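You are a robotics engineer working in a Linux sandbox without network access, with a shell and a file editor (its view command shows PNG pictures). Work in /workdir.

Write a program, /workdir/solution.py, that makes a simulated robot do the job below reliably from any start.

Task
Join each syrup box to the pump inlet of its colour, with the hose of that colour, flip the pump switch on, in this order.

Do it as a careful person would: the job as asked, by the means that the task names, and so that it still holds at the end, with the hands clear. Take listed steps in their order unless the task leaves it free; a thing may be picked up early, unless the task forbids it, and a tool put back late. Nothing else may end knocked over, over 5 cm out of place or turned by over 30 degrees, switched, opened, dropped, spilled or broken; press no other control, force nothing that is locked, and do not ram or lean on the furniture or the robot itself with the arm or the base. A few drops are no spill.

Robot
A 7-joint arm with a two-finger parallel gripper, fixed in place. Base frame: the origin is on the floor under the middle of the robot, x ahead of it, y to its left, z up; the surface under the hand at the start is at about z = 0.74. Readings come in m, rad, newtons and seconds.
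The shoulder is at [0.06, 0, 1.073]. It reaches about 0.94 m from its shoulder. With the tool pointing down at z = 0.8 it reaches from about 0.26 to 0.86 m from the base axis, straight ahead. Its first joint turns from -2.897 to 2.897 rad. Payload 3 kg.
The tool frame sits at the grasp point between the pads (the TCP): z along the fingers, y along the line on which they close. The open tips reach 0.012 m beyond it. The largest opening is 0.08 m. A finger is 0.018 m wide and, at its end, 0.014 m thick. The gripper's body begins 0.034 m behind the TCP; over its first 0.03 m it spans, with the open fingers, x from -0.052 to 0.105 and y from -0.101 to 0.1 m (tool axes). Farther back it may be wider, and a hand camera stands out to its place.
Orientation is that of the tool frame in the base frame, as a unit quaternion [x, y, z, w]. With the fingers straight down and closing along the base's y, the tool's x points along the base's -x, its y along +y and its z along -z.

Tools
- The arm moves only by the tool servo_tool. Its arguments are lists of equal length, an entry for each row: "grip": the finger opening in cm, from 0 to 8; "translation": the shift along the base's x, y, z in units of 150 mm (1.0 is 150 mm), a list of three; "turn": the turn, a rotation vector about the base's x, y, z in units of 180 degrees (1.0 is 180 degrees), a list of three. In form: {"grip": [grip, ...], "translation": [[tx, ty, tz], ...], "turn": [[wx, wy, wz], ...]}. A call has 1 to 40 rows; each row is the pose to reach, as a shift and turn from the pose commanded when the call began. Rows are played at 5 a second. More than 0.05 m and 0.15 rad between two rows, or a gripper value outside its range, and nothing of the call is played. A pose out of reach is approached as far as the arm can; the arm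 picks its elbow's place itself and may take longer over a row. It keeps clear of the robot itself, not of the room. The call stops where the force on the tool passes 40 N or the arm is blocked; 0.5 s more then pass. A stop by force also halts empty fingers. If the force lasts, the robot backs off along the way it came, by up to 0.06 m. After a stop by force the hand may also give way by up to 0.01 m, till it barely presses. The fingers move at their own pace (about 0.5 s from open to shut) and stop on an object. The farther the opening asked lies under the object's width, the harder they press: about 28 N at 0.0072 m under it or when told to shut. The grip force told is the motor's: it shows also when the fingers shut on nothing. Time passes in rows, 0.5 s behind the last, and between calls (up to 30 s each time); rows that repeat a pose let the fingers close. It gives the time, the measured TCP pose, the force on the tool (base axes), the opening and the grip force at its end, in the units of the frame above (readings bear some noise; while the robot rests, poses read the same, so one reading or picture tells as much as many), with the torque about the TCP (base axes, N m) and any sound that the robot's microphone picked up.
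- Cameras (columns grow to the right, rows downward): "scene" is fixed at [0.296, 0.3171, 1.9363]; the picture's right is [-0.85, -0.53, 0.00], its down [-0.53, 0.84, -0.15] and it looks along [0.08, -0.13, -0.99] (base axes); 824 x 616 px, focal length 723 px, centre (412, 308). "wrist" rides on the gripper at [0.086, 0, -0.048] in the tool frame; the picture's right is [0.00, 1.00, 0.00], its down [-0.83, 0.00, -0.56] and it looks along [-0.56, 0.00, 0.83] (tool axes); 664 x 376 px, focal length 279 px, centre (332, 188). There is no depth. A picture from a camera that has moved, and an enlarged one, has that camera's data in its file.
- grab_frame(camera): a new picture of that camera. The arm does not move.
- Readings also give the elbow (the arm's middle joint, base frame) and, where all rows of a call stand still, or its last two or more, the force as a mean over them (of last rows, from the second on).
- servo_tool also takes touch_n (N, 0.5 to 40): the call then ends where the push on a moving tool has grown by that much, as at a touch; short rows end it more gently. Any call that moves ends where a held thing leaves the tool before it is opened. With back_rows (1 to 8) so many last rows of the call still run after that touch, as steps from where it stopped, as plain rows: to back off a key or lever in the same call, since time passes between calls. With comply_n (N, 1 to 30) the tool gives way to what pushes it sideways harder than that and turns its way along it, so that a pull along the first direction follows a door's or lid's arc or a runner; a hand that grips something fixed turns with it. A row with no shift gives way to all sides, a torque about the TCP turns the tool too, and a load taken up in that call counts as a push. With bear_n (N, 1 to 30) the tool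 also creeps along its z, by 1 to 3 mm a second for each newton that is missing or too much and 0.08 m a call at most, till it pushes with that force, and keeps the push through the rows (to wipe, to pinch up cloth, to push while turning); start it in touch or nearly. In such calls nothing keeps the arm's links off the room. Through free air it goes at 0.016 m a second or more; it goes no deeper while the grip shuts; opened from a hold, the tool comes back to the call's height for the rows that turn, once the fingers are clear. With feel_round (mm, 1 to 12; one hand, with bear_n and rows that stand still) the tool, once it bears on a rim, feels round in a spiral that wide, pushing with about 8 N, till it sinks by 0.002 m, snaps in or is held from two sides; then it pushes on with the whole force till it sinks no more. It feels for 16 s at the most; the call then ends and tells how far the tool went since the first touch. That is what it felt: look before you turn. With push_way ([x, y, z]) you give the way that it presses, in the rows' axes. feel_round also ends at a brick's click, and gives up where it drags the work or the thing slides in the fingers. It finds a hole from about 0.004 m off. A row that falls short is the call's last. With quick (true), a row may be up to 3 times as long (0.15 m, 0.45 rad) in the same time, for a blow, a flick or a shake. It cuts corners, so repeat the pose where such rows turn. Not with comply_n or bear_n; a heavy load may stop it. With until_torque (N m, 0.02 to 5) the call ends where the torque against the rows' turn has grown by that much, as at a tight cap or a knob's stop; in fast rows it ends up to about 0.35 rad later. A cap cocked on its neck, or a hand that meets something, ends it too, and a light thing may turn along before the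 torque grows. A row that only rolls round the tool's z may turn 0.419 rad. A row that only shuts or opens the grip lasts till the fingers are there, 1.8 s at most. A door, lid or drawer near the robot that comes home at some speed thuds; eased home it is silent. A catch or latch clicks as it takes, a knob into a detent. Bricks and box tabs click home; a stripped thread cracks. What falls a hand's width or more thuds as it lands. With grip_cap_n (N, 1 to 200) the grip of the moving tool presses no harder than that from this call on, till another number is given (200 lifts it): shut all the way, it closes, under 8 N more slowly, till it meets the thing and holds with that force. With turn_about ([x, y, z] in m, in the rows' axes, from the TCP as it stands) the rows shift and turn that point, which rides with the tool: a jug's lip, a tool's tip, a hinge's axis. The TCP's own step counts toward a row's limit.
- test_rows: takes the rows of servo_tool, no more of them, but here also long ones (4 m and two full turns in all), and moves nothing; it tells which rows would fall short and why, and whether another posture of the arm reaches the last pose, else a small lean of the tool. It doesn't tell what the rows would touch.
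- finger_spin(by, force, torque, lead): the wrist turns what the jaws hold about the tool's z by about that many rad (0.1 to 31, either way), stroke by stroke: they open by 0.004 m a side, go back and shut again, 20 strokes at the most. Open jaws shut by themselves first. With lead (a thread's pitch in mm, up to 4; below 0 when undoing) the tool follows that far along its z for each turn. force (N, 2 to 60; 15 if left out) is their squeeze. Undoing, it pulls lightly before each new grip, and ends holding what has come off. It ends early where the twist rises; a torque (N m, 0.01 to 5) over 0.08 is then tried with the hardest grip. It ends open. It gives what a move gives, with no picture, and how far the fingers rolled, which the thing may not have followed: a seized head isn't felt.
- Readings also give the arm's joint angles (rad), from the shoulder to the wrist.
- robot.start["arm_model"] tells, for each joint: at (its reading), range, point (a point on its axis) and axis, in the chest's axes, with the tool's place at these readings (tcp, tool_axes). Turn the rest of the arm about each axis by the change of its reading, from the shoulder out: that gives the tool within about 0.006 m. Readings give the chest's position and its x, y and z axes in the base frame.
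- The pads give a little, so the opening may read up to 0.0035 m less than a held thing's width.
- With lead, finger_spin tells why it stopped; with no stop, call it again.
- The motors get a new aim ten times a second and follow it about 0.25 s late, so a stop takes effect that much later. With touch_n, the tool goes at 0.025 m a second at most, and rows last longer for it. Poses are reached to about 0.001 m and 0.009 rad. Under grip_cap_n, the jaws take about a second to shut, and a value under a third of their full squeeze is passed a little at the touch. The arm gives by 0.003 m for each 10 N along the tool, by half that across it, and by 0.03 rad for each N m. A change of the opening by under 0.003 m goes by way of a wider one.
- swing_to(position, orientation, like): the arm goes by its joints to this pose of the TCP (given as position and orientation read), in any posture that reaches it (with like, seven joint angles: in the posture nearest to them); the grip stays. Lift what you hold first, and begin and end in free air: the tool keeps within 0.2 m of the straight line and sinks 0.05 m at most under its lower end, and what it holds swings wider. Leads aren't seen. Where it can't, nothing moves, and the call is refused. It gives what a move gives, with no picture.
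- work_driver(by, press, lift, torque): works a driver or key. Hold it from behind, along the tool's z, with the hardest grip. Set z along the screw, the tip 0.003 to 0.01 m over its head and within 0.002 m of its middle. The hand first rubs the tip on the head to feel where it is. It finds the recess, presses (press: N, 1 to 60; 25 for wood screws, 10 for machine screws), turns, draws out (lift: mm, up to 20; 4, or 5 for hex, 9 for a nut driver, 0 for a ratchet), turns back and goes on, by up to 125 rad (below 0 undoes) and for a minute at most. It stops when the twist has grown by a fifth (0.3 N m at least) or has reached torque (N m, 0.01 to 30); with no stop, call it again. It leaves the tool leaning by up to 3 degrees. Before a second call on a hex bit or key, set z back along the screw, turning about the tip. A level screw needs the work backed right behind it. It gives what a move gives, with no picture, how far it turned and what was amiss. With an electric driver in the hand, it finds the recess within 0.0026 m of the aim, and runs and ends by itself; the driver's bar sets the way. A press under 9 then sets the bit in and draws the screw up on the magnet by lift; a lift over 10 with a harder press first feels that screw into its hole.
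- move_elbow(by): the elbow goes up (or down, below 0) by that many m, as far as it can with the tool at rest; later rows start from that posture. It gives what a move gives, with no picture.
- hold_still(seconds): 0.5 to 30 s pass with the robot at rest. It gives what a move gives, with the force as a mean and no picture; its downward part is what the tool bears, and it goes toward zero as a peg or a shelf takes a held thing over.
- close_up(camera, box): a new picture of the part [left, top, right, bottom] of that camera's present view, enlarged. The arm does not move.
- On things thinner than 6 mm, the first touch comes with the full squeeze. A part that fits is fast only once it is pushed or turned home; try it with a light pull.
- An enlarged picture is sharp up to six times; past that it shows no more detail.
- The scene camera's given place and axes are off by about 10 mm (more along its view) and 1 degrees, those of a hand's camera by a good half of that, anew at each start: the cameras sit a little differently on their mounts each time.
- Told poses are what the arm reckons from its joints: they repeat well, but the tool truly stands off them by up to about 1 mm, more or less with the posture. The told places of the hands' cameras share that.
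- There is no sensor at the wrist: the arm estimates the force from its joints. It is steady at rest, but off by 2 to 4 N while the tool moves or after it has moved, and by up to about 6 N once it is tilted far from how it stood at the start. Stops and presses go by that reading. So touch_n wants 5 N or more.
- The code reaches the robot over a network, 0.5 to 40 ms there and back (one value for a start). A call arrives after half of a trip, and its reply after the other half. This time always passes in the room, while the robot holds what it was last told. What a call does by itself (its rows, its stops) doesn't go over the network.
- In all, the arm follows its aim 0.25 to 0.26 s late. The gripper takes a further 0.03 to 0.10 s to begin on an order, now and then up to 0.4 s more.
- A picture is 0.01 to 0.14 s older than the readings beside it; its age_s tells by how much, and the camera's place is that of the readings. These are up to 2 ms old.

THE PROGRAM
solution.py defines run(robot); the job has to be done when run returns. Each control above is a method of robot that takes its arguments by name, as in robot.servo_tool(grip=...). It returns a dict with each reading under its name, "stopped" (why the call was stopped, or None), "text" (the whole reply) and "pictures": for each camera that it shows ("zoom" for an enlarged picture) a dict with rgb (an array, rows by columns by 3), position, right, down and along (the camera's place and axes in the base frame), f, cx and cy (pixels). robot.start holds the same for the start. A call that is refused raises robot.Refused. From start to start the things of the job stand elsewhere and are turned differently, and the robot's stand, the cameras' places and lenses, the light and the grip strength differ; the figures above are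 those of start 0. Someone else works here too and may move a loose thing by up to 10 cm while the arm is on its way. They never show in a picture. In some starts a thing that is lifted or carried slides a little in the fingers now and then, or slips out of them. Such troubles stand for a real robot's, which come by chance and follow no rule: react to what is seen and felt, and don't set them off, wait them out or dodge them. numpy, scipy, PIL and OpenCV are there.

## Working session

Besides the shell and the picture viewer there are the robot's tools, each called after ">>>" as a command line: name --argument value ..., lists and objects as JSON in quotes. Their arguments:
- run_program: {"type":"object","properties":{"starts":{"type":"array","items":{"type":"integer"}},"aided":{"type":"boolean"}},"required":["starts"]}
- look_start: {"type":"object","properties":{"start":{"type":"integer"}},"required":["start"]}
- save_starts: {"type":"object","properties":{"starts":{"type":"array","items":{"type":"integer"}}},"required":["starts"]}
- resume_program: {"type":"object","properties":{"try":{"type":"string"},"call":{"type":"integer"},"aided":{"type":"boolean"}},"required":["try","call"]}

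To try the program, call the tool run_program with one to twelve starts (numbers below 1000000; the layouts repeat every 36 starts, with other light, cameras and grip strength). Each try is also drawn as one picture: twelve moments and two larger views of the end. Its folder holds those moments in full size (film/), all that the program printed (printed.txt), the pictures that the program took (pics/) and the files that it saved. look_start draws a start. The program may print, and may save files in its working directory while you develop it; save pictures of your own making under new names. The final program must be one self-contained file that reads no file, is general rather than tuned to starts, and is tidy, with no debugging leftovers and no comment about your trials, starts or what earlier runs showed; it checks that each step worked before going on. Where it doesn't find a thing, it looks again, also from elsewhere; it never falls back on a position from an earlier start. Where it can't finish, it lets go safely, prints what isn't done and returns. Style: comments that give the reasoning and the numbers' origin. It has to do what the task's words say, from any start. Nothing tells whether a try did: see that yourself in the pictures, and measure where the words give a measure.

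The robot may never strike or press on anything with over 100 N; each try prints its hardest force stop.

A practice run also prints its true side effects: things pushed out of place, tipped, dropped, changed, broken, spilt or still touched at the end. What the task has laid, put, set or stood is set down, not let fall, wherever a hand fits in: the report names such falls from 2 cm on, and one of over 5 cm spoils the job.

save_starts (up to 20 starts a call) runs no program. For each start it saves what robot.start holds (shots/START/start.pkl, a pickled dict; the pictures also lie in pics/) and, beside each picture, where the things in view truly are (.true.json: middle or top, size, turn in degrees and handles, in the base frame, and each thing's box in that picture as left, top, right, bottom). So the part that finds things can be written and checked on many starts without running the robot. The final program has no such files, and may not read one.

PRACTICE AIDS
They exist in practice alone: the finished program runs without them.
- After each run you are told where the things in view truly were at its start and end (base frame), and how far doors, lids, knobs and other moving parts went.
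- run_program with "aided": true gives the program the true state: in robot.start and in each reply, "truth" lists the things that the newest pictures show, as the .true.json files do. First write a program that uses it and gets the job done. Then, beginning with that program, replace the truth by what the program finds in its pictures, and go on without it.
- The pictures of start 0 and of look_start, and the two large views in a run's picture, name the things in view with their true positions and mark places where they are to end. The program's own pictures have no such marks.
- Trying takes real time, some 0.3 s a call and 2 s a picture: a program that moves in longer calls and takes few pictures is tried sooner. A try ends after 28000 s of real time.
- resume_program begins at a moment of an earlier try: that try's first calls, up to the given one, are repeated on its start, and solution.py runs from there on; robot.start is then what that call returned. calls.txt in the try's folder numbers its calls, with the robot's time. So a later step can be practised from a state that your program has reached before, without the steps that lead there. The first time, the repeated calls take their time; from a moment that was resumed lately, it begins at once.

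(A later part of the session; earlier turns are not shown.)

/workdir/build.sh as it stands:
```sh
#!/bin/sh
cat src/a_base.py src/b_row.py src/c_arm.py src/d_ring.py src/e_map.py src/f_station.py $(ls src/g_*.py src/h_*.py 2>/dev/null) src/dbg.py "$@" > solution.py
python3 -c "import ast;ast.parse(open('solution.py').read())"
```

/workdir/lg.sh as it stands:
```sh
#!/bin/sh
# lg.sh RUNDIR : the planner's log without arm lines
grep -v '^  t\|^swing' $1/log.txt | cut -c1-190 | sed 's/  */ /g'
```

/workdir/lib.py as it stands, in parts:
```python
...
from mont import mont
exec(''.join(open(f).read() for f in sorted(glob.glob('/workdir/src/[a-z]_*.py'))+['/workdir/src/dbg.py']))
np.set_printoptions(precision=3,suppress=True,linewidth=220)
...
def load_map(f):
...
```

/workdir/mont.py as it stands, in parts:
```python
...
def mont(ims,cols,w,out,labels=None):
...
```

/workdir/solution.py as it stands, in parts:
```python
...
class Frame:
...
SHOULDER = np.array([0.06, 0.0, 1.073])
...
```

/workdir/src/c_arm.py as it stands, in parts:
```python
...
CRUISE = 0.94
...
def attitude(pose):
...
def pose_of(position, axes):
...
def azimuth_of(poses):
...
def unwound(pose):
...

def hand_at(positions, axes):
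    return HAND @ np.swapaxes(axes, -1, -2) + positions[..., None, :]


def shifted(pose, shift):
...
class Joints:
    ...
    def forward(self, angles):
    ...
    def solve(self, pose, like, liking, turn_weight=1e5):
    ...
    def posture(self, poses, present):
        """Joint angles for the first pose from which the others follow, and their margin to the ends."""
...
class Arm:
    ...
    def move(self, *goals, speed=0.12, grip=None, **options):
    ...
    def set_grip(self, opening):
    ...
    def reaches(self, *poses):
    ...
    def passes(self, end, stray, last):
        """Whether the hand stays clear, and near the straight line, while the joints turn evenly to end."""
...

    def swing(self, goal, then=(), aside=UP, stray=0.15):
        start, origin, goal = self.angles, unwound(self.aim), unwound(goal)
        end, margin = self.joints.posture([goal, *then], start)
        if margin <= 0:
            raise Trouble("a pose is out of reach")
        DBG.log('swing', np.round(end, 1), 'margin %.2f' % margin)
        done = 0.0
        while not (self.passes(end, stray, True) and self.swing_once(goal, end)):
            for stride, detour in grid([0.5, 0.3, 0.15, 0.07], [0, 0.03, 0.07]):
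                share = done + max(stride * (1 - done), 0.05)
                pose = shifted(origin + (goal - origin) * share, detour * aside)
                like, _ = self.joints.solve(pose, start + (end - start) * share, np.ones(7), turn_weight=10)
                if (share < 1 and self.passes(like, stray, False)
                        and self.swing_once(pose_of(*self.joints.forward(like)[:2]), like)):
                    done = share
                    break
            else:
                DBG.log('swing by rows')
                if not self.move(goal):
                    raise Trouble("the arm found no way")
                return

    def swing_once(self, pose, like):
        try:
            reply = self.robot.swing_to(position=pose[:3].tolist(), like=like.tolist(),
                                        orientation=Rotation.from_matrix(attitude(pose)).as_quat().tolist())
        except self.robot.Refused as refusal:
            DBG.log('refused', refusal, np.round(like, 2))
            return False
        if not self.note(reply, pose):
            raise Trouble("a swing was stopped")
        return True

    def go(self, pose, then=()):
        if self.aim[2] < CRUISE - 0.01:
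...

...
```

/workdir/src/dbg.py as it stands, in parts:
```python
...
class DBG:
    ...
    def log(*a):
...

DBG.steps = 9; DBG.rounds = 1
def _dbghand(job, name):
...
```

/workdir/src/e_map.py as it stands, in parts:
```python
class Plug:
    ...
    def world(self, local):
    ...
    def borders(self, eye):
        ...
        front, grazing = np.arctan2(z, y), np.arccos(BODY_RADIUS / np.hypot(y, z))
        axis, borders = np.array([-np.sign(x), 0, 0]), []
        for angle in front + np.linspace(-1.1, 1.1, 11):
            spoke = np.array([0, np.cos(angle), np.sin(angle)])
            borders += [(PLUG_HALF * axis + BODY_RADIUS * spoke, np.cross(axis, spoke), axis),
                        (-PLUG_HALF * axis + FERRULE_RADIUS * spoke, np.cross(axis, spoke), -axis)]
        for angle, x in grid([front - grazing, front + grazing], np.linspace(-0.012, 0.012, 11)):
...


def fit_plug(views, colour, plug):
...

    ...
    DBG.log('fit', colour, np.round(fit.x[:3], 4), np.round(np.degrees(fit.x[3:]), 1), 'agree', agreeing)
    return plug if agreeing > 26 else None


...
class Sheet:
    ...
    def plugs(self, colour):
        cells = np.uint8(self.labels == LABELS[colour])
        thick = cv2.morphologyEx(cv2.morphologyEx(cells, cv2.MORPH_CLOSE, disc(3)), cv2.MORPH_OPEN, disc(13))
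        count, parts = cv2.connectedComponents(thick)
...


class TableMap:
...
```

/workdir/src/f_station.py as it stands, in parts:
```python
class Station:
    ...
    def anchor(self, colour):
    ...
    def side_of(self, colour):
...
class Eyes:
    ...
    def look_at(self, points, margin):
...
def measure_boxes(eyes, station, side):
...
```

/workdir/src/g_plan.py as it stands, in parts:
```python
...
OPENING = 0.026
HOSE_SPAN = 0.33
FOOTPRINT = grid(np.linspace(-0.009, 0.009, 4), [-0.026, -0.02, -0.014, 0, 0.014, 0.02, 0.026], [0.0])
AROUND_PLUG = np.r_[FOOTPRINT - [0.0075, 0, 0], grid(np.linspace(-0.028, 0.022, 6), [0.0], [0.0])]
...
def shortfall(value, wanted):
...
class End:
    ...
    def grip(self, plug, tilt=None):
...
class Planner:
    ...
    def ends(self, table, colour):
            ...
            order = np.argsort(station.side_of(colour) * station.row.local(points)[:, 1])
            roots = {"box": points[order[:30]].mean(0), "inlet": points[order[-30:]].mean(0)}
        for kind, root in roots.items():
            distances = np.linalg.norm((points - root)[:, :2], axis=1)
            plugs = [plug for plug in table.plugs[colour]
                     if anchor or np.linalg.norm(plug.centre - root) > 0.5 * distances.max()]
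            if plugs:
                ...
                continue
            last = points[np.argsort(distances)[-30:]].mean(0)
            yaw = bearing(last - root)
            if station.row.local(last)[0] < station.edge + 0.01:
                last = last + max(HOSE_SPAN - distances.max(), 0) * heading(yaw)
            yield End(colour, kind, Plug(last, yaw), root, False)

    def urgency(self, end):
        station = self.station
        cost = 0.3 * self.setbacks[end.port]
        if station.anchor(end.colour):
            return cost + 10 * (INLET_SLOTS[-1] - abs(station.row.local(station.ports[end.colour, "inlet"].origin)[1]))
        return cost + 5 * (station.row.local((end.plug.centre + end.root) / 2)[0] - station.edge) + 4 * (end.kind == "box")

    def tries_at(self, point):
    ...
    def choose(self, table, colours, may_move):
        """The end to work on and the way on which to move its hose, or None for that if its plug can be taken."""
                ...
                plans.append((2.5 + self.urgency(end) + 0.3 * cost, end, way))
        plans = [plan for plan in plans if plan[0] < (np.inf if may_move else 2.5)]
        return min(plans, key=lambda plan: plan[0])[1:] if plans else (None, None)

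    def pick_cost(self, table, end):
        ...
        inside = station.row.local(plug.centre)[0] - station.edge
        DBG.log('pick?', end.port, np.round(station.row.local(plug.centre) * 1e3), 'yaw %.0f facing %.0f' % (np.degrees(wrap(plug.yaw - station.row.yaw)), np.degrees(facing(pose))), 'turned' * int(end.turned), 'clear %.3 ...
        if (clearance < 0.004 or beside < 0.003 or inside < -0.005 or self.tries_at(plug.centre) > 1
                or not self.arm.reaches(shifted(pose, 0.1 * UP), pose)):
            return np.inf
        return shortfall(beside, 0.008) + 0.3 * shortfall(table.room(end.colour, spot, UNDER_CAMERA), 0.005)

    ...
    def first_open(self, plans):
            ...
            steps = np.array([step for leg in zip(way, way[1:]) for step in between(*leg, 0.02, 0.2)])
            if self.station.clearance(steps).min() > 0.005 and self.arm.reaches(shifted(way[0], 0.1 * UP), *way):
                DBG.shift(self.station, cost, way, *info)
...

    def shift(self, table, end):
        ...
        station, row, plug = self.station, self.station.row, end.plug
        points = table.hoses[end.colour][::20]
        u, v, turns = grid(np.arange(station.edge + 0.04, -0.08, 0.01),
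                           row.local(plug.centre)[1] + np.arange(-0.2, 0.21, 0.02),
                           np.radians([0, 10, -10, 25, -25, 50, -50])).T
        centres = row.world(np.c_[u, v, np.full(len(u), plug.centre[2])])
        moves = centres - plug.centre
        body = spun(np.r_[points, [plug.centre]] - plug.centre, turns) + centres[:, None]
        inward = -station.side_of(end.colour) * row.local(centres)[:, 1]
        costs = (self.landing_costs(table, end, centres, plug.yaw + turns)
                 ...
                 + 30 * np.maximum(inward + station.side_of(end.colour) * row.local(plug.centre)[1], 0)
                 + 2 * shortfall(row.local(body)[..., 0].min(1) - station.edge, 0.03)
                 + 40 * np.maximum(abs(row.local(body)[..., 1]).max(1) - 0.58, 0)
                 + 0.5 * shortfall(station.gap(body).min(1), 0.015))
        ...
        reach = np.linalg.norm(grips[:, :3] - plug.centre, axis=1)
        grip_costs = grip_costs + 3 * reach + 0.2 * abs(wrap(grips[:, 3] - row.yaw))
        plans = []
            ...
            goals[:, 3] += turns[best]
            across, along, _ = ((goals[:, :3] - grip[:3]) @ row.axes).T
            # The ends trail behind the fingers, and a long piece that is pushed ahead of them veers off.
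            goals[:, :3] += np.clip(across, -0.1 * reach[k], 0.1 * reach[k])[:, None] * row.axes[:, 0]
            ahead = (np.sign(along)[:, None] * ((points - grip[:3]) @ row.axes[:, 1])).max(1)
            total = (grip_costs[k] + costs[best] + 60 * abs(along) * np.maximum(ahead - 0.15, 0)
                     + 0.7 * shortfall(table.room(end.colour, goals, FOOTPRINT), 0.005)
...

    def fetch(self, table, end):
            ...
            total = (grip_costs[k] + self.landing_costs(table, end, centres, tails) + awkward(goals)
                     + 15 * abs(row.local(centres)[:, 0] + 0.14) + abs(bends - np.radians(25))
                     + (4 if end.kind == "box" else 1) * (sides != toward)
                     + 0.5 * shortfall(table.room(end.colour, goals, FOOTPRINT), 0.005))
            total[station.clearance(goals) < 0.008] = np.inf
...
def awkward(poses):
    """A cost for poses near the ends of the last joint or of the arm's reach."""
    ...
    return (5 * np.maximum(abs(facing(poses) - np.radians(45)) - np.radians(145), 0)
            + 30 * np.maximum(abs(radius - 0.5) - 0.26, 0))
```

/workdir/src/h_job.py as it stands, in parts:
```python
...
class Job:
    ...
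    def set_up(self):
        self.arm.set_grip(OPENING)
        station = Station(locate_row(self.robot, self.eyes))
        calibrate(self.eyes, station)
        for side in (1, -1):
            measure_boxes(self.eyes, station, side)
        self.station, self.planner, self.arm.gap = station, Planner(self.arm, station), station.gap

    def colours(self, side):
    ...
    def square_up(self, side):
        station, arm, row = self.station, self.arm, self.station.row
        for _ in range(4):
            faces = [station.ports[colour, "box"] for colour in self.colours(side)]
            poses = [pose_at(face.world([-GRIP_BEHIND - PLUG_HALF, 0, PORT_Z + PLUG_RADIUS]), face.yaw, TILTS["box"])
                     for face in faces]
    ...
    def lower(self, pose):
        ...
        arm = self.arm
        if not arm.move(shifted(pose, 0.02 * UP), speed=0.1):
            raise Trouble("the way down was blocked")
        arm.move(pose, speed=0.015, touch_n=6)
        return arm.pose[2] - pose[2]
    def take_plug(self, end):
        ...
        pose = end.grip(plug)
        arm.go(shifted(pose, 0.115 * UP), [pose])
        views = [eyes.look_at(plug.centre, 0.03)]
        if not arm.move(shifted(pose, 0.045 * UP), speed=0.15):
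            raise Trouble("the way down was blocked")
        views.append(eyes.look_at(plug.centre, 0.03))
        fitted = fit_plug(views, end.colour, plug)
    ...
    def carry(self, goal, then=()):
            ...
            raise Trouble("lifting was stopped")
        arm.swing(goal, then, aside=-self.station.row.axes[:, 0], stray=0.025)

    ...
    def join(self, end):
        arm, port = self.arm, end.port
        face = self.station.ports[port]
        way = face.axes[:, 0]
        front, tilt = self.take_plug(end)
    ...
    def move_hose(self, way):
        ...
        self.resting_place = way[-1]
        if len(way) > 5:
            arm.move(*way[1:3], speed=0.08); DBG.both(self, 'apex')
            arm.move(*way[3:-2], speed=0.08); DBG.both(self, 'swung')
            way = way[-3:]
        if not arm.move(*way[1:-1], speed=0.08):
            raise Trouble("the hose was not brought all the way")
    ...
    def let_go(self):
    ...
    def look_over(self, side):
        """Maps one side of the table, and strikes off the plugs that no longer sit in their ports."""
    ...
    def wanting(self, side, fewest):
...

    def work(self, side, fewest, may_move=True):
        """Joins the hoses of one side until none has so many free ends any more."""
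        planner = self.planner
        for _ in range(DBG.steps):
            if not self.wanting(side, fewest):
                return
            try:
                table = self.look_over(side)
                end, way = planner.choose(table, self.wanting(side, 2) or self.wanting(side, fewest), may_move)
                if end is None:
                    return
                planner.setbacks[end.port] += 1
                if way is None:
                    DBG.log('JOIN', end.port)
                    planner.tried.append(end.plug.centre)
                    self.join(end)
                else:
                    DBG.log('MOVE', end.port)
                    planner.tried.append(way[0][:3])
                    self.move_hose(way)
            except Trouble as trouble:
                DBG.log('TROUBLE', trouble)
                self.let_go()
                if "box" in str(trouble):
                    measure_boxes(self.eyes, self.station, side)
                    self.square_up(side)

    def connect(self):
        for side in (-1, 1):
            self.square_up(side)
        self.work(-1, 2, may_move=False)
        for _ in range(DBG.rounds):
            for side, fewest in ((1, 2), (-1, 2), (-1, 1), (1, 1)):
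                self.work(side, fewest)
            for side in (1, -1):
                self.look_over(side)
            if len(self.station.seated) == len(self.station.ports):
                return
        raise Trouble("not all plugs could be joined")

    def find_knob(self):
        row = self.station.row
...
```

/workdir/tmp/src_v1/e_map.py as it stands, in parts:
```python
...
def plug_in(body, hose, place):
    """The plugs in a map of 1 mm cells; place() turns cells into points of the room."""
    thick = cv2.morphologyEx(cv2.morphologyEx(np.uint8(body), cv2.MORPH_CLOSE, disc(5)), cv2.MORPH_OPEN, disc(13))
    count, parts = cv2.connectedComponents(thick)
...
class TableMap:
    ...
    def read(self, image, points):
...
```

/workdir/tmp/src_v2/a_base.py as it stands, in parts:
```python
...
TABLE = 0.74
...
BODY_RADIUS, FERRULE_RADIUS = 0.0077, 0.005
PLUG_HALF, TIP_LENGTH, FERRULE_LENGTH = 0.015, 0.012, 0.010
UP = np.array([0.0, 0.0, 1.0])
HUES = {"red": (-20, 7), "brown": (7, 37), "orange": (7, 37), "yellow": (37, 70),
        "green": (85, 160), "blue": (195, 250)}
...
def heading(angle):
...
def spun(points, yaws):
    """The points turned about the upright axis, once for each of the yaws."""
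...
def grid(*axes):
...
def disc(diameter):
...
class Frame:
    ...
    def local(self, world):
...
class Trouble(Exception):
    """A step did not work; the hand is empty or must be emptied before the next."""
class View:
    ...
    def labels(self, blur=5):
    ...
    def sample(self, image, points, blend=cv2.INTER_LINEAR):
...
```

```bash
cd /workdir && python3 - <<'EOF'
import cv2,numpy as np
from mont import mont
L=[('40','m016',-184,69,580),('69','m028',-177,147,580),('69','m038',-169,-146,200),('36','m009',-64,86,580),('36','m019',-78,225,580)]
ims=[]
for r,m,u,v,v0 in L:
    im=cv2.imread(f'runs/018_start{r}/{m}.png'); x=v0-v; y=30-u
    x0=max(x-90,0); y0=min(max(y-60,0),210)
    ims.append(np.vstack([im[y0:y0+120,x0:x0+150],im[y0:y0+120,780+x0:780+x0+150]]))
mont(ims,5,280,'tmp/m.png',[l[0]+l[1] for l in L])
EOF
```

```text
(no output)
```

View /workdir/tmp/m.png

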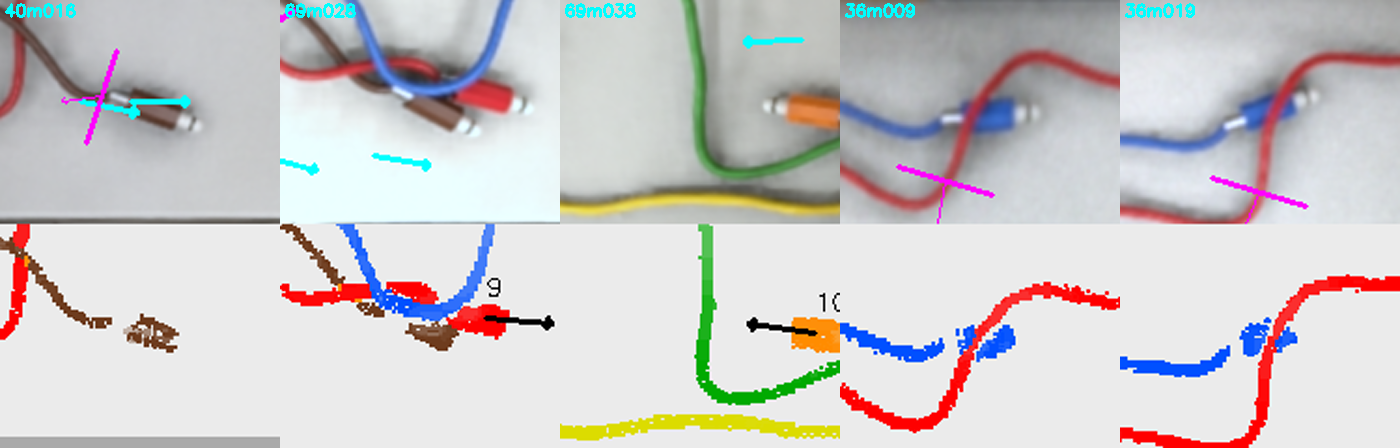

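```bash
cd /workdir && cat t_plan.py | head -40; ./lg.sh runs/018_start69 | grep -A6 'MAP m038'; ./lg.sh runs/018_start69 | grep -B7 'MAP m038'
```

```text
from lib import *
from lib import _dbgdraw
import re
ims=[]
for f in sys.argv[1:]:
    class R: start=pickle.load(open('shots/%d/start.pkl'%(int(re.search(r'start(\d+)',f).group(1))%36),'rb'))
    arm=Arm(R)
    views,st=load_map(f); T=TableMap(views,st); P=Planner(arm,st); DBG.pair=_dbgdraw(T,st); DBG.last='tmp/x.png'
    side=np.sign(np.mean([st.row.local(w.origin)[1] for w in views])); print(f)
    free={c:sum((c,k) not in st.seated for k in TILTS) for c in HUES if st.side_of(c)==side}
    cs=[c for c in free if free[c]==2] or [c for c in free if free[c]]
    t=time.time(); e,way=P.choose(T,cs,True); print('  ->',e and e.port,way is not None,'%.1fs'%(time.time()-t))
    ims.append(DBG.pair[0])
mont(ims,2,780,'tmp/m.png')
MAP m038
pick? ('orange', 'box') [-168. -543. 750.] yaw -84 facing -40 clear 0.076 beside 0.040 0 True
shift? ('orange', 'inlet') GUESS cost 3.1 plug [-169. -146.] 90 to [-131. -186.] 90 grip [-194. -334.] 32 0 z13 to [-137. -374.] 32
MOVE ('orange', 'inlet')
TROUBLE the way down was blocked
MAP m039
pick? ('orange', 'box') [-168. -544. 750.] yaw -82 facing -38 clear 0.079 beside 0.040 0 True
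shift? ('red', 'box') seen cost 2.1 plug [-64. 451.] 64 to [-171. 451.] 89 grip [-101. 393.] 32 0 z13 to [-187. 383.] 57
MOVE ('red', 'box')
MAP m035
pick? ('orange', 'box') [ -78. -371. 749.] yaw -91 facing -75 clear -0.024 beside 0.004 0 True
pick? ('orange', 'inlet') [-60. -17. 752.] yaw 84 facing 56 clear -0.039 beside 0.000 0 True
shift? ('orange', 'inlet') seen cost 4.1 plug [-60. -17.] 84 to [-111. -197.] 74 grip [ -81. -230.] -20 0 z13 to [-190. -403.] -30
MOVE ('orange', 'inlet')
MAP m038
```

```bash
cd /workdir && cat > t_x.py <<'EOF'
from lib import *
views,st=load_map('runs/018_start69/d038_map.pkl'); T=TableMap(views,st)
print([np.round(st.row.local(p.centre)*1e3) for p in T.plugs['orange']])
P=st.row.local(T.hoses['orange']); o=np.argsort(P[:,1]); print(np.round(P[o[:60:10]]*1e3),np.round(P[o[-80::10]]*1e3))
EOF
python3 t_x.py; grep -A8 "MOVE ('orange', 'inlet')" runs/018_start69/log.txt | grep -B6 -A1 blocked | cut -c1-200; grep -B6 'way down was blocked' runs/018_start*/log.txt | cut -c1-260 | tail -8
```

```text
[array([-168., -543.,  750.]), array([-168., -192.,  750.])]
[[-166. -560.  748.]
 [-162. -556.  748.]
 [-166. -554.  756.]
 [-174. -554.  748.]
 [-174. -552.  748.]
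 [-172. -552.  748.]] [[-162. -188.  748.]
 [-174. -187.  752.]
 [-166. -186.  748.]
 [-166. -185.  752.]
 [-174. -184.  748.]
 [-167. -182.  756.]
 [-161. -182.  752.]
 [-169. -180.  756.]]
--
MOVE ('orange', 'inlet')
swing [ 0.8 -1.5 -1.2  2.9 -1.2  1.5  0. ] margin 0.11
  t345.5 [0.3325, -0.0837, 0.9404] [31.9, -0.1, -0.2] F [1.5, -0.1, 0.8] w 0.0257 q [0.7, -1.4, -1.2, 2.9, -1.2, 1.4, -0.0]   
  t347.9 [0.333, -0.0844, 0.8132] [31.8, -0.2, 0.1] F [-1.1, 0.8, 0.9] w 0.0257 q [0.9, -0.1, -1.4, 3.0, -0.6, 0.2, -0.4]   
  t348.6 [0.333, -0.0841, 0.8132] [31.8, -0.3, -0.0] F [-1.8, -0.3, 0.4] w 0.0257 q [0.9, -0.1, -1.4, 3.0, -0.6, 0.2, -0.4]    row 1 (row 1: joint 4 at its end (1 is at the shoulder); short by 0.02 m 
TROUBLE the way down was blocked
  t349.3 [0.333, -0.0841, 0.8132] [31.8, -0.3, -0.0] F [-1.7, -0.6, 0.5] w 0.0257 q [0.9, -0.1, -1.4, 3.0, -0.6, 0.2, -0.4]   
runs/018_start69/log.txt-shift? ('orange', 'inlet') GUESS cost 3.1 plug [-169. -146.] 90 to [-131. -186.] 90 grip [-194. -334.] 32 0 z13 to [-137. -374.] 32
runs/018_start69/log.txt-MOVE ('orange', 'inlet')
runs/018_start69/log.txt-swing [ 0.8 -1.5 -1.2  2.9 -1.2  1.5  0. ] margin 0.11
runs/018_start69/log.txt-  t345.5 [0.3325, -0.0837, 0.9404] [31.9, -0.1, -0.2] F [1.5, -0.1, 0.8] w 0.0257 q [0.7, -1.4, -1.2, 2.9, -1.2, 1.4, -0.0]   
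runs/018_start69/log.txt-  t347.9 [0.333, -0.0844, 0.8132] [31.8, -0.2, 0.1] F [-1.1, 0.8, 0.9] w 0.0257 q [0.9, -0.1, -1.4, 3.0, -0.6, 0.2, -0.4]   
runs/018_start69/log.txt-  t348.6 [0.333, -0.0841, 0.8132] [31.8, -0.3, -0.0] F [-1.8, -0.3, 0.4] w 0.0257 q [0.9, -0.1, -1.4, 3.0, -0.6, 0.2, -0.4]    row 1 (row 1: joint 4 at its end (1 is at the shoulder); short by 0.02 m and 0.0 rad)
runs/018_start69/log.txt:TROUBLE the way down was blocked
```

```bash
cd /workdir && for d in runs/*; do [ -f $d/log.txt ] && grep '^box\|^push' $d/log.txt | awk -v d=$d '{gsub(/[][]/," "); if ($1=="push" || $4>0.004 || $4<-0.004 || $7>2 || $7<-2) print d, $0}' | head -3; done | cut -c1-110 | head -30; python3 - <<'EOF'
import pickle,numpy as np,json,glob
from solution import *
R=pickle.load(open('rows.pkl','rb'))
print([(k,*np.round(Frame(*R[k]).local(SHOULDER)[:2]*100).astype(int).tolist()) if not isinstance(R[k],Frame) else (k,*np.round(R[k].local(SHOULDER)[:2]*100).astype(int).tolist()) for k in (R if isinstance(R,dict) else range(len(R)))])
EOF
python3 -c "
import json;j=json.load(open('/workdir/shots/0/pics/000_scene.true.json'));print([ (t if isinstance(t,str) else t.get('name')) for t in (j if isinstance(j,list) else j.get('things',j))])"
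```

```text
runs/010_start6 box green 1.7011425 60  -0.02459114 -0.358281    0.          -11.257089803739898
runs/010_start6 box red 1.5530742 46  -0.01054245  0.34745592  0.          31.003378285476114
runs/012_start6 box green 1.0687746 37  -0.02521874 -0.35780793  0.          -15.39749780976123
runs/012_start6 box green 1.0572945 39  -0.02510591 -0.35825063  0.          -15.161609296616875
runs/012_start6 box red 0.5877712 37  -0.00924615  0.34751947  0.          30.027498005366333
runs/013_start33 box red 60  -0.0265  0.3543  yaw 19.4 med 0.13
runs/014_start33 box red 60  -0.0262  0.3544  yaw 19.4 med 0.12
runs/014_start33 push 1 19.394987312394505 0.021234807139773028
runs/014_start33 box red 60  -0.0218  0.3698  yaw 14.7 med 0.09
runs/017_start0 box red 60  -0.0182  0.355   yaw 8.7 med 0.10
runs/017_start33 box red 60  -0.025   0.3547  yaw 19.6 med 0.09
runs/017_start33 push 1 19.627233524717465 0.021822265267355846
runs/017_start33 box red 60  -0.0204  0.3701  yaw 14.7 med 0.07
runs/018_start36 box red 60  -0.0185  0.3555  yaw 8.9 med 0.08
runs/018_start41 box blue 60  0.0045 0.1709  yaw 0.3 med 0.09
runs/018_start41 box brown 60  0.0045 0.261   yaw -0.0 med 0.11
runs/018_start41 box red 60  0.0045 0.3511  yaw -0.4 med 0.07
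runs/018_start69 box red 60  -0.025   0.3541  yaw 19.4 med 0.12
runs/018_start69 push 1 19.429712206503456 0.0213226424636292
runs/018_start69 box red 60  -0.0213  0.3696  yaw 14.7 med 0.11
[(0, -46, -15), (1, -51, -14), (2, -51, -15), (3, -43, -30), (4, -57, 19), (5, -53, -21), (6, -51, -20), (7, -57, -25), (8, -70, -15), (9, -59, -15), (10, -46, -19), (11, -52, -11), (12, -54, -16), (13, -60, -16), (14, -56, -26), (15, -46, -20), (16, -51, -25), (17, -53, -10), (18, -46, -24), (19, -51, -11), (20, -53, -20), (21, -56, -13), (22, -59, -14), (23, -47, -13), (24, -61, -14), (25, -60, -16), (26, -61, -11), (27, -57, -10), (28, -56, -20), (29, -46, -16), (30, -50, -4), (31, -63, -20), (32, -52, -11), (33, -43, -26), (34, -51, -21), (35, -51, -19)]
['brown hose', 'brown hose plug', 'brown hose plug', 'orange hose', 'orange hose plug', 'orange hose plug', 'red hose', 'red hose plug', 'red hose plug', 'green hose', 'green hose plug', 'green hose plug', 'blue hose', 'blue hose plug', 'blue hose plug', 'yellow hose']
```

```bash
cd /workdir && python3 - <<'EOF'
import cv2,glob,numpy as np
from mont import mont
fs=sorted(glob.glob('runs/018_*/b*_released.jpg')); print(len(fs))
mont([cv2.imread(f)[256:376,152:512] for f in fs],6,230,'tmp/m.png',[f[14:16]+'_'+f[18:21] for f in fs])
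EOF
```

```text
42
```

View /workdir/tmp/m.png

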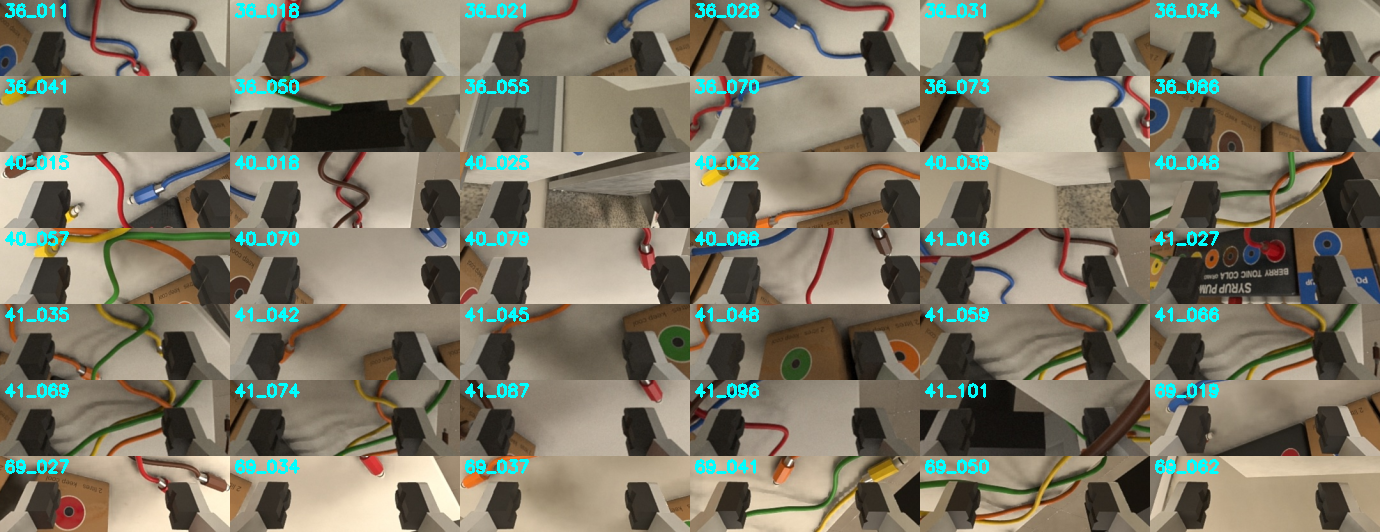

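```bash
cd /workdir && cp -r src tmp/src_v3 && python3 - <<'EOF'
import re
def sub(f,a,b):
    s=open(f).read(); assert s.count(a)==1,(f,a,s.count(a)); open(f,'w').write(s.replace(a,b))
f='src/c_arm.py'
sub(f,'''def hand_at(''','''def cramp(poses):
    """By how much the wrist is too near to the shoulder's upright axis for the elbow to fold easily."""
    wrists = poses[..., :3] - 0.207 * attitude(poses)[..., 2]
    return np.maximum(0.33 - np.linalg.norm((wrists - SHOULDER)[..., :2], axis=-1), 0)


def raised(pose, height):
    """The pose at this height, and so far from the base that it is not cramped."""
    return shifted(pose, (height - pose[2]) * UP + cramp(pose) * heading(azimuth_of(pose)))


def hand_at(''')
s=open(f).read()
a=s.index('    def swing(self'); b=s.index('    def swing_once')
s=s[:a]+'''    def swing(self, goal, then=(), aside=UP, stray=0.15):
        start, origin, goal = self.angles, unwound(self.aim), unwound(goal)
        end, margin = self.joints.posture([goal, *then], start)
        if margin <= 0:
            raise Trouble("a pose is out of reach")
        DBG.log('swing', np.round(end, 1), 'margin %.2f' % margin)
        done = 0.0
        while not (self.passes(end, stray, True) and self.swing_once(goal, end)):
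            for turn_weight, stride, detour in grid([10, 0.01], [0.5, 0.3, 0.15, 0.07], [0, 0.03, 0.07]):
                share = done + max(stride * (1 - done), 0.05)
                pose, even = shifted(origin + (goal - origin) * share, detour * aside), start + (end - start) * share
                like, _ = self.joints.solve(pose, even, np.ones(7), turn_weight)
                gain = np.linalg.norm(self.angles - end) - np.linalg.norm(like - end)
                if (share < 1 and gain > 0.5 * (share - done) * np.linalg.norm(end - start)
                        and self.passes(like, stray, False)
                        and self.swing_once(pose_of(*self.joints.forward(like)[:2]), like)):
                    done = share
                    break
            else:
                DBG.log('swing by rows')
                if not self.move(goal):
                    raise Trouble("the arm found no way")
                return

'''+s[b:]
a=s.index('    def go(self')
s=s[:a]+'''    def descend(self, pose, then=()):
        """A straight way through free air. Near the base the servo would fold the elbow to its end."""
        if cramp(pose) > 0.02:
            self.swing(pose, then, stray=0.02)
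        elif not self.move(pose, speed=0.15):
            raise Trouble("the way down was blocked")

    def go(self, pose, then=()):
        if self.aim[2] < CRUISE - 0.01:
            self.move(raised(self.aim, CRUISE), speed=0.2)
        if pose[2] >= CRUISE:
            return self.swing(pose, then)
        self.swing(raised(pose, CRUISE), [pose, *then])
        self.descend(pose, then)

    def go_near(self, pose):
        for _ in range(15):
            if self.reaches(pose):
                break
            outward = (pose[:3] - SHOULDER) * [1, 1, 0]
            distance = np.linalg.norm(outward)
            pose = shifted(pose, 0.02 * outward / distance * np.sign(0.5 - distance))
        self.go(pose)

'''
open(f,'w').write(s)
EOF
./build.sh && cat > t_sw2.py <<'EOF'
from lib import *
DBG.log=staticmethod(lambda *a:LOG.append(a)); DBG.verbose=False
class R:
    start=pickle.load(open('shots/33/start.pkl','rb'))
    class Refused(Exception): pass
views,st=load_map('runs/018_start69/d038_map.pkl')
arm=Arm(R); arm.gap=st.gap; J=arm.joints
def setq(q):
    p,A,_,_=J.forward(np.array(q,float)); arm.reply=dict(position=p,orientation=Rotation.from_matrix(A).as_quat(),**{'joint angles':np.array(q,float)}); arm.aim=arm.pose
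N=[0]
def once(pose,like): setq(like); N[0]+=1; return True
arm.swing_once=once; arm.move=lambda *a,**k:False
rng=np.random.default_rng(0)
goal=st.pose(-0.17,-0.14,1.03,0,-13); goal=raised(goal,1.03)
tests=[[-1.9,0.8,2.0,2.7,-1.1,1.4,-3.6],[-1.5,1.7,2.0,2.5,-1.4,2.2,-3.6],[0.9,-0.1,-1.4,3.0,-0.6,0.2,-0.4]]
while len(tests)<150:
    p=st.pose(rng.uniform(-.24,-.08),rng.uniform(-.45,.45),0.94,rng.uniform(-180,180),rng.uniform(-25,30))
    q,m=J.solve(p,rng.uniform(J.low,J.high),np.full(7,0.05))
    if m>0.0: tests.append(q)
bad=0;ns=[]
for q in tests:
    setq(q); N[0]=0; LOG=[]
    try: arm.swing(goal); ns.append(N[0])
    except Trouble as e: bad+=1; print('fail',np.round(q,1),np.round(arm.angles,1),np.round(arm.aim,2),N[0])
print(bad,np.bincount(ns),ns[:3])
EOF
python3 t_sw2.py | tail -20
```

```text
fail [-2.8  0.5 -2.7  2.9 -0.   0.8 -1.1] [-2.6  0.3 -2.6  2.8 -0.6  1.1 -1. ] [ 0.31  0.2   0.95  2.32 -0.76  0.18] 1
fail [-2.4 -0.7 -2.6  1.6 -0.8  0.9 -1.6] [-2.4 -0.7 -2.6  1.6 -0.8  0.9 -1.6] [ 0.36  0.65  0.94 -2.94 -0.37 -0.  ] 0
fail [-1.3  1.2  1.7  2.7 -1.5  1.  -2.6] [-1.4  0.9  2.   2.7 -1.2  1.2 -1.4] [ 0.39  0.19  0.97  2.88 -0.25  0.05] 1
fail [-2.6 -0.6 -2.6  1.6 -0.5  1.2 -0.4] [-2.6 -0.6 -2.6  1.6 -0.5  1.2 -0.4] [ 0.41  0.55  0.94  1.66 -0.2   0.  ] 0
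fail [-2.6 -0.5 -2.5  1.9  0.   0.6 -1.1] [-2.6 -0.5 -2.5  1.9  0.   0.6 -1.1] [0.34 0.62 0.94 2.06 0.38 0.  ] 0
fail [-2.8  0.1 -2.8  2.5  0.3  0.9 -2.5] [-2.7  0.  -2.7  2.4 -0.5  1.1 -2.3] [ 0.34  0.29  0.95 -2.73  0.05  0.55] 1
fail [-2.8  0.  -2.8  2.4 -0.   0.8 -0.3] [-2.8  0.  -2.8  2.4 -0.   0.8 -0.3] [ 0.42  0.29  0.94  0.99 -0.09 -0.  ] 0
fail [ 2.9  0.3  2.8  2.7 -0.2  0.9 -0.1] [ 2.7  0.1  2.7  2.7  0.8  1.3 -0.1] [ 0.35 -0.17  0.95 -1.64 -0.86  0.55] 1
fail [-2.4 -1.1 -2.6  0.8 -0.1  1.7 -2.3] [-2.5 -0.9 -2.5  1.2 -0.1  1.5 -2.1] [ 0.37  0.6   0.95 -3.05  0.49  0.08] 1
fail [-2.6 -0.3 -2.6  2.  -0.1  1.   0.4] [-2.6 -0.3 -2.6  2.  -0.1  1.   0.4] [ 0.35  0.48  0.94  0.67 -0.13 -0.  ] 0
fail [-2.1  0.2  2.6  2.7  2.4 -0.4 -2. ] [-2.1  0.2  2.6  2.7  2.4 -0.4 -2. ] [ 0.39  0.05  0.94 -0.07  0.37  0.  ] 0
11 [ 0 78 29 29  3] [2, 4, 1]
```

```bash
cd /workdir && python3 - <<'EOF'
def sub(f,a,b):
    s=open(f).read(); assert s.count(a)==1,(f,a,s.count(a)); open(f,'w').write(s.replace(a,b))
f='src/c_arm.py'
sub(f,'aside=UP, stray','aside=0.2 * UP, stray')
sub(f,'[0, 0.03, 0.07]):','[0, 0.2, 0.5, 1]):')
f='src/h_job.py'
sub(f,'aside=-self.station.row.axes[:, 0]','aside=-0.07 * self.station.row.axes[:, 0]')
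EOF
./build.sh; python3 t_sw2.py | tail -12 | cut -c1-120
```

```text
fail [-2.8  0.5 -2.7  2.9 -0.   0.8 -1.1] [-2.6  0.3 -2.6  2.8 -0.6  1.1 -1. ] [ 0.31  0.2   0.95  2.32 -0.76  0.18] 1
fail [-2.4 -0.7 -2.6  1.6 -0.8  0.9 -1.6] [-2.4 -0.7 -2.6  1.6 -0.8  0.9 -1.6] [ 0.36  0.65  0.94 -2.94 -0.37 -0.  ] 0
fail [-1.3  1.2  1.7  2.7 -1.5  1.  -2.6] [-1.4  0.9  2.   2.7 -1.2  1.2 -1.4] [ 0.39  0.19  0.97  2.88 -0.25  0.05] 1
fail [-2.6 -0.6 -2.6  1.6 -0.5  1.2 -0.4] [-2.6 -0.6 -2.6  1.6 -0.5  1.2 -0.4] [ 0.41  0.55  0.94  1.66 -0.2   0.  ] 0
fail [-2.6 -0.5 -2.5  1.9  0.   0.6 -1.1] [-2.6 -0.5 -2.5  1.9  0.   0.6 -1.1] [0.34 0.62 0.94 2.06 0.38 0.  ] 0
fail [-2.8  0.1 -2.8  2.5  0.3  0.9 -2.5] [-2.7  0.  -2.7  2.4 -0.5  1.1 -2.3] [ 0.34  0.29  0.95 -2.73  0.05  0.55] 1
fail [-2.8  0.  -2.8  2.4 -0.   0.8 -0.3] [-2.8  0.  -2.8  2.4 -0.   0.8 -0.3] [ 0.42  0.29  0.94  0.99 -0.09 -0.  ] 0
fail [ 2.9  0.3  2.8  2.7 -0.2  0.9 -0.1] [ 2.7  0.1  2.7  2.7  0.8  1.3 -0.1] [ 0.35 -0.17  0.95 -1.64 -0.86  0.55] 1
fail [-2.4 -1.1 -2.6  0.8 -0.1  1.7 -2.3] [-2.5 -0.9 -2.5  1.2 -0.1  1.5 -2.1] [ 0.37  0.6   0.95 -3.05  0.49  0.08] 1
fail [-2.6 -0.3 -2.6  2.  -0.1  1.   0.4] [-2.6 -0.3 -2.6  2.  -0.1  1.   0.4] [ 0.35  0.48  0.94  0.67 -0.13 -0.  ] 0
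fail [-2.1  0.2  2.6  2.7  2.4 -0.4 -2. ] [-2.1  0.2  2.6  2.7  2.4 -0.4 -2. ] [ 0.39  0.05  0.94 -0.07  0.37  0.  ] 0
11 [ 0 78 29 30  2] [2, 4, 1]
```

```bash
cd /workdir && python3 - <<'EOF'
def sub(f,a,b):
    s=open(f).read(); assert s.count(a)==1,(f,a,s.count(a)); open(f,'w').write(s.replace(a,b))
f='src/e_map.py'
sub(f,'''            borders += [(PLUG_HALF * axis + BODY_RADIUS * spoke, np.cross(axis, spoke), axis),
                        (-PLUG_HALF * axis + FERRULE_RADIUS * spoke, np.cross(axis, spoke), -axis)]''',
'''            borders += [(half * axis + BODY_RADIUS * spoke, np.cross(axis, spoke), axis),
                        (-half * axis + FERRULE_RADIUS * spoke, np.cross(axis, spoke), -axis)]''')
sub(f,'''        axis, borders = np.array([-np.sign(x), 0, 0]), []
''','''        axis, half, borders = np.array([-np.sign(x), 0, 0]), PLUG_HALF - 0.0005, []
''')
sub(f,'''    return plug if agreeing > 26 else None''','''    # A plug can slope only as far as its middle is off the table.
    slope = max(plug.centre[2] - TABLE - BODY_RADIUS, 0) / PLUG_HALF
    return Plug(plug.centre, plug.yaw, np.clip(plug.pitch, -slope, slope)) if agreeing > 26 else None''')
sub(f,'cv2.MORPH_CLOSE, disc(3)), cv2.MORPH_OPEN','cv2.MORPH_CLOSE, disc(5)), cv2.MORPH_OPEN')
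f='src/g_plan.py'
sub(f,'[-0.026, -0.02, -0.014, 0, 0.014, 0.02, 0.026]','np.linspace(-0.026, 0.026, 9)')
sub(f,'''            roots = {"box": points[order[:30]].mean(0), "inlet": points[order[-30:]].mean(0)}''',
'''            roots = {"box": np.median(points[order[:40]], 0), "inlet": np.median(points[order[-40:]], 0)}''')
sub(f,'''            distances = np.linalg.norm((points - root)[:, :2], axis=1)
            plugs = [plug for plug in table.plugs[colour]
                     if anchor or np.linalg.norm(plug.centre - root) > 0.5 * distances.max()]''',
'''            last = np.median(points[np.argsort(np.linalg.norm(points - root, axis=1))[-40:]], 0)
            span = np.linalg.norm(last - root)
            plugs = [plug for plug in table.plugs[colour] if anchor or np.linalg.norm(plug.centre - root) > span / 2]''')
sub(f,'''            last = points[np.argsort(distances)[-30:]].mean(0)
''','')
sub(f,'max(HOSE_SPAN - distances.max(), 0)','max(HOSE_SPAN - span, 0)')
sub(f,'HOSE_SPAN = 0.33','HOSE_SPAN = 0.31')
sub(f,'''        if station.anchor(end.colour):
            return cost + 10 * (''','''        if station.anchor(end.colour):
            return cost + 7 + 10 * (''')
sub(f,'''        plans = [plan for plan in plans if plan[0] < (np.inf if may_move else 2.5)]''','''        plans = [plan for plan in plans if plan[0] < (np.inf if may_move else 2.5)]''')
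sub(f,'''                or not self.arm.reaches(shifted(pose, 0.1 * UP), pose)):
            return np.inf
        return shortfall(beside, 0.008) + 0.3''','''                or not self.arm.reaches(raised(pose, CRUISE), pose)):
            return np.inf
        return shortfall(beside, 0.008) + 10 * cramp(pose) + 0.3''')
sub(f,"self.tries_at(plug.centre), self.arm.reaches(shifted(pose, 0.1 * UP), pose))","self.tries_at(plug.centre), self.arm.reaches(raised(pose, CRUISE), pose))")
sub(f,'self.arm.reaches(shifted(way[0], 0.1 * UP), *way)','self.arm.reaches(raised(way[0], CRUISE), *way)')
sub(f,'''        points = table.hoses[end.colour][::20]
''','''        points = table.hoses[end.colour][::20]
        # Another loose hose that touches this one may come along.
        own = cKDTree(table.hoses[end.colour][:, :2])
        towed = [table.hoses[other][::20] for other in HUES if len(table.hoses[other]) and not station.anchor(other)
                 and np.sort(own.query(table.hoses[other][:, :2])[0])[:10].max() < 0.004]
''')
sub(f,'''        body = spun(np.r_[points, [plug.centre]] - plug.centre, turns) + centres[:, None]
''','''        body, convoy = (spun(np.vstack([*part, plug.centre]) - plug.centre, turns) + centres[:, None]
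                        for part in ([points], towed))
''')
sub(f,'''                 + 2 * shortfall(row.local(body)[..., 0].min(1) - station.edge, 0.03)
''','''                 + shortfall(row.local(body)[..., 0].min(1) - station.edge, 0.03)
                 + shortfall(row.local(convoy)[..., 0].min(1) - station.edge, 0.03)
''')
sub(f,'grip_costs + 3 * reach + 0.2','grip_costs + 6 * reach + 0.2')
sub(f,'''            across, along, _ = ((goals[:, :3] - grip[:3]) @ row.axes).T
            # The ends trail behind the fingers, and a long piece that is pushed ahead of them veers off.
            goals[:, :3] += np.clip(across, -0.1 * reach[k], 0.1 * reach[k])[:, None] * row.axes[:, 0]
''','''            along = (goals[:, :3] - grip[:3]) @ row.axes[:, 1]
            # A long piece that is pushed ahead of the fingers veers off.
''')
sub(f,'''            total = (grip_costs[k] + costs[best] + 60 * abs(along)''','''            total = (grip_costs[k] + costs[best] + awkward(goals) + 60 * abs(along)''')
sub(f,'''                     + 15 * abs(row.local(centres)[:, 0] + 0.14) + abs(bends - np.radians(25))
''','''                     + 15 * abs(row.local(centres)[:, 0] + 0.14) + abs(bends - np.radians(25))
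                     + 2 * end.seen * shortfall(np.linalg.norm(centres - end.plug.centre, axis=1), 0.05)
''')
sub(f,'''            + 30 * np.maximum(abs(radius - 0.5) - 0.26, 0))''','''            + 30 * np.maximum(radius - 0.76, 0) + 20 * cramp(poses))''')
f='src/h_job.py'
sub(f,'''        if not arm.move(shifted(pose, 0.02 * UP), speed=0.1):
            raise Trouble("the way down was blocked")
''','''        arm.descend(shifted(pose, 0.02 * UP), [pose])
''')
sub(f,'''        arm.go(shifted(pose, 0.115 * UP), [pose])
        views = [eyes.look_at(plug.centre, 0.03)]
        if not arm.move(shifted(pose, 0.045 * UP), speed=0.15):
            raise Trouble("the way down was blocked")
''','''        arm.go(raised(pose, pose[2] + 0.115), [pose])
        views = [eyes.look_at(plug.centre, 0.03)]
        arm.descend(shifted(pose, 0.045 * UP), [pose])
''')
sub(f,'''        arm, port = self.arm, end.port
        face = self.station.ports[port]
''','''        arm, port = self.arm, end.port
        face = self.station.ports[port]
''')
s=open(f).read()
a=s.index('    def work(self'); b=s.index('    def find_knob')
s=s[:a]+'''    def work(self, side, fewest, may_move=True):
        """Joins the hoses of one side until none has so many free ends any more."""
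        planner = self.planner
        for _ in range(DBG.steps):
            if not self.wanting(side, fewest):
                return
            try:
                table = self.look_over(side)
                end, way = planner.choose(table, self.wanting(side, fewest), may_move)
                if end is None:
                    return
                planner.setbacks[end.port] += 1
                if way is None:
                    DBG.log('JOIN', end.port)
                    planner.tried.append(end.plug.centre)
                    if end.kind == "box":
                        self.square_up(side)
                    self.join(end)
                else:
                    DBG.log('MOVE', end.port)
                    planner.tried.append(way[0][:3])
                    self.move_hose(way)
            except Trouble as trouble:
                DBG.log('TROUBLE', trouble)
                self.let_go()

    def connect(self):
        self.work(-1, 2, may_move=False)
        for _ in range(DBG.rounds):
            for side, fewest in ((1, 2), (-1, 2), (-1, 1), (1, 1)):
                self.work(side, fewest)
            for side in (1, -1):
                self.look_over(side)
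            if len(self.station.seated) == len(self.station.ports):
                return
        raise Trouble("not all plugs could be joined")

'''+s[b:]
open(f,'w').write(s)
sub(f,'''        for _ in range(4):
            faces =''','''        for _ in range(4):
            measure_boxes(self.eyes, station, side)
            faces =''')
sub(f,'''            arm.set_grip(OPENING)
            measure_boxes(self.eyes, station, side)
''','''            arm.set_grip(OPENING)
''')
sub(f,'''        for side in (1, -1):
            measure_boxes(self.eyes, station, side)
        self.station, self.planner, self.arm.gap = station, Planner(self.arm, station), station.gap
''','''        self.station, self.arm.gap = station, station.gap
        for side in (1, -1):
            self.square_up(side)
        self.planner = Planner(self.arm, station)
''')
sub(f,'''        if len(way) > 5:
            arm.move(*way[1:3], speed=0.08); DBG.both(self, 'apex')
            arm.move(*way[3:-2], speed=0.08); DBG.both(self, 'swung')
            way = way[-3:]
''','')
sub('src/dbg.py','DBG.steps = 9; DBG.rounds = 1','DBG.steps = 10; DBG.rounds = 2')
EOF
grep -n "def colours" -A2 src/h_job.py; grep -n "def side_of" -A2 src/f_station.py
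```

```text
21:    def colours(self, side):
22-        return [colour for colour in HUES if self.station.side_of(colour) == side]
23-
30:    def side_of(self, colour):
31-        return np.sign(self.row.local(self.ports[colour, "box"].origin)[1])
32-
```

```bash
cd /workdir && python3 - <<'EOF'
def sub(f,a,b):
    s=open(f).read(); assert s.count(a)==1,(f,a,s.count(a)); open(f,'w').write(s.replace(a,b))
f='src/h_job.py'
sub(f,'''        return [colour for colour in HUES if self.station.side_of(colour) == side]''','''        return [colour for colour, kind in self.station.ports if kind == "box" and self.station.side_of(colour) == side]''')
f='src/g_plan.py'
sub(f,'cost = 0.3 * self.setbacks[end.port]','cost = 0.1 * self.setbacks[end.port] ** 2')
sub(f,'return cost + 7 + 10','return cost + 8 + 10')
sub(f,'+ 4 * (end.kind == "box")','+ 5 * (end.kind == "box")')
s=open('t_plan.py').read().replace("cs=[c for c in free if free[c]==2] or [c for c in free if free[c]]","cs=[c for c in free if free[c]==2] or [c for c in free if free[c]]")
EOF
./build.sh; cat lib.py | head -30; python3 t_plan.py runs/018_start36/d009_map.pkl runs/018_start40/d016_map.pkl runs/018_start69/d038_map.pkl runs/018_start41/d057_map.pkl runs/018_start41/d0[67]*_map.pkl 2>&1 | cut -c1-170 | sed 's/  */ /g'
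```

```text
import pickle,json,glob,time,sys,os
from mont import mont
exec(''.join(open(f).read() for f in sorted(glob.glob('/workdir/src/[a-z]_*.py'))+['/workdir/src/dbg.py']))
np.set_printoptions(precision=3,suppress=True,linewidth=220)
DBG.log=staticmethod(print)
def load_map(f):
    pics,white,mount,row,edge,ports,seated=pickle.load(open(f,'rb'))
    st=Station(Frame(*row)); st.edge=edge; st.ports={k:Frame(*v) for k,v in ports.items()}; st.seated=seated
    return [View(P,white,mount) for P in pics],st
def load_pic(f,white=None,mount=None):
    P=json.load(open(f.replace('.png','.json'))); P['rgb']=cv2.imread(f)[...,::-1].copy()
    return View(P,white,mount)
runs/018_start36/d009_map.pkl
pick? ('red', 'box') [-112. 322. 749.] yaw 105 facing 53 clear -0.007 beside 0.001 0 True
pick? ('red', 'inlet') [-35. -26. 748.] yaw -78 facing -96 clear -0.054 beside 0.040 0 True
pick? ('brown', 'box') [-210. 418. 749.] yaw 94 facing 29 clear 0.081 beside 0.040 0 True
pick? ('brown', 'inlet') [-189. 60. 748.] yaw -90 facing 51 turned clear 0.089 beside 0.040 0 True
pick? ('blue', 'box') [-89. 453. 749.] yaw 93 facing 35 clear -0.033 beside 0.040 0 True
 -> ('brown', 'inlet') False 0.3s
runs/018_start40/d016_map.pkl
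pick? ('brown', 'box') [-128. 427. 750.] yaw 89 facing 60 clear 0.028 beside 0.036 0 True
pick? ('brown', 'inlet') [-183. 81. 758.] yaw -109 facing 80 turned clear 0.023 beside 0.040 0 True
pick? ('blue', 'inlet') [-40. 115. 748.] yaw -100 facing 83 turned clear -0.042 beside 0.001 0 True
 -> ('brown', 'inlet') False 0.2s
runs/018_start69/d038_map.pkl
pick? ('orange', 'box') [-168. -543. 750.] yaw -86 facing -43 clear 0.073 beside 0.040 0 True
pick? ('orange', 'inlet') [-168. -192. 750.] yaw 82 facing 73 clear 0.068 beside 0.000 0 True
shift? ('orange', 'inlet') seen cost 2.8 plug [-168. -192.] 82 to [-131. -192.] 82 grip [-171. -263.] 108 25 z16 to [-134. -263.] 108
 -> ('orange', 'inlet') True 0.8s
Traceback (most recent call last):
 File "/workdir/t_plan.py", line 8, in <module>
 views,st=load_map(f); T=TableMap(views,st); P=Planner(arm,st); DBG.pair=_dbgdraw(T,st); DBG.last='tmp/x.png'
 ~~~~~~~~^^^
 File "/workdir/lib.py", line 7, in load_map
 pics,white,mount,row,edge,ports,seated=pickle.load(open(f,'rb'))
 ~~~~^^^^^^^^
FileNotFoundError: [Errno 2] No such file or directory: 'runs/018_start41/d057_map.pkl'
```

```bash
cd /workdir && cat > t_x.py <<'EOF'
from lib import *
views,st=load_map('runs/018_start40/d016_map.pkl')
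p=Plug(st.row.world([-0.184,0.080,0.748]),st.row.yaw+np.radians(-109))
for v in views:
    pts=p.world(grid([0.0],np.arange(-0.011,0.0111,0.0015),[0.004]))
    h=v.sample(v.hsv,pts,cv2.INTER_NEAREST); print(np.round(h[:,0]).astype(int)); print(np.round(h[:,1],2)); print(np.round(h[:,2],2)); print(v.sample(v.labels(),pts,cv2.INTER_NEAREST))
EOF
python3 t_x.py
```

```text
[216 217 216  -7  14  16  14  11   9   9   9  15  17  17  -3]
[0.03 0.03 0.04 0.06 0.25 0.47 0.42 0.3  0.23 0.22 0.22 0.34 0.48 0.25 0.03]
[0.88 0.87 0.87 0.74 0.55 0.46 0.51 0.61 0.66 0.65 0.65 0.52 0.41 0.46 0.63]
[1 1 1 1 3 3 3 3 1 3 3 3 3 3 1]
[212 216 226 247 -19  17  14  11   9   9  13  17  20  21  16]
[0.03 0.04 0.04 0.03 0.05 0.41 0.34 0.24 0.22 0.21 0.27 0.43 0.57 0.5  0.08]
[0.98 0.94 0.94 0.95 0.83 0.5  0.58 0.69 0.71 0.7  0.62 0.48 0.4  0.4  0.6 ]
[1 1 1 1 1 3 3 3 3 1 1 3 3 3 1]
```

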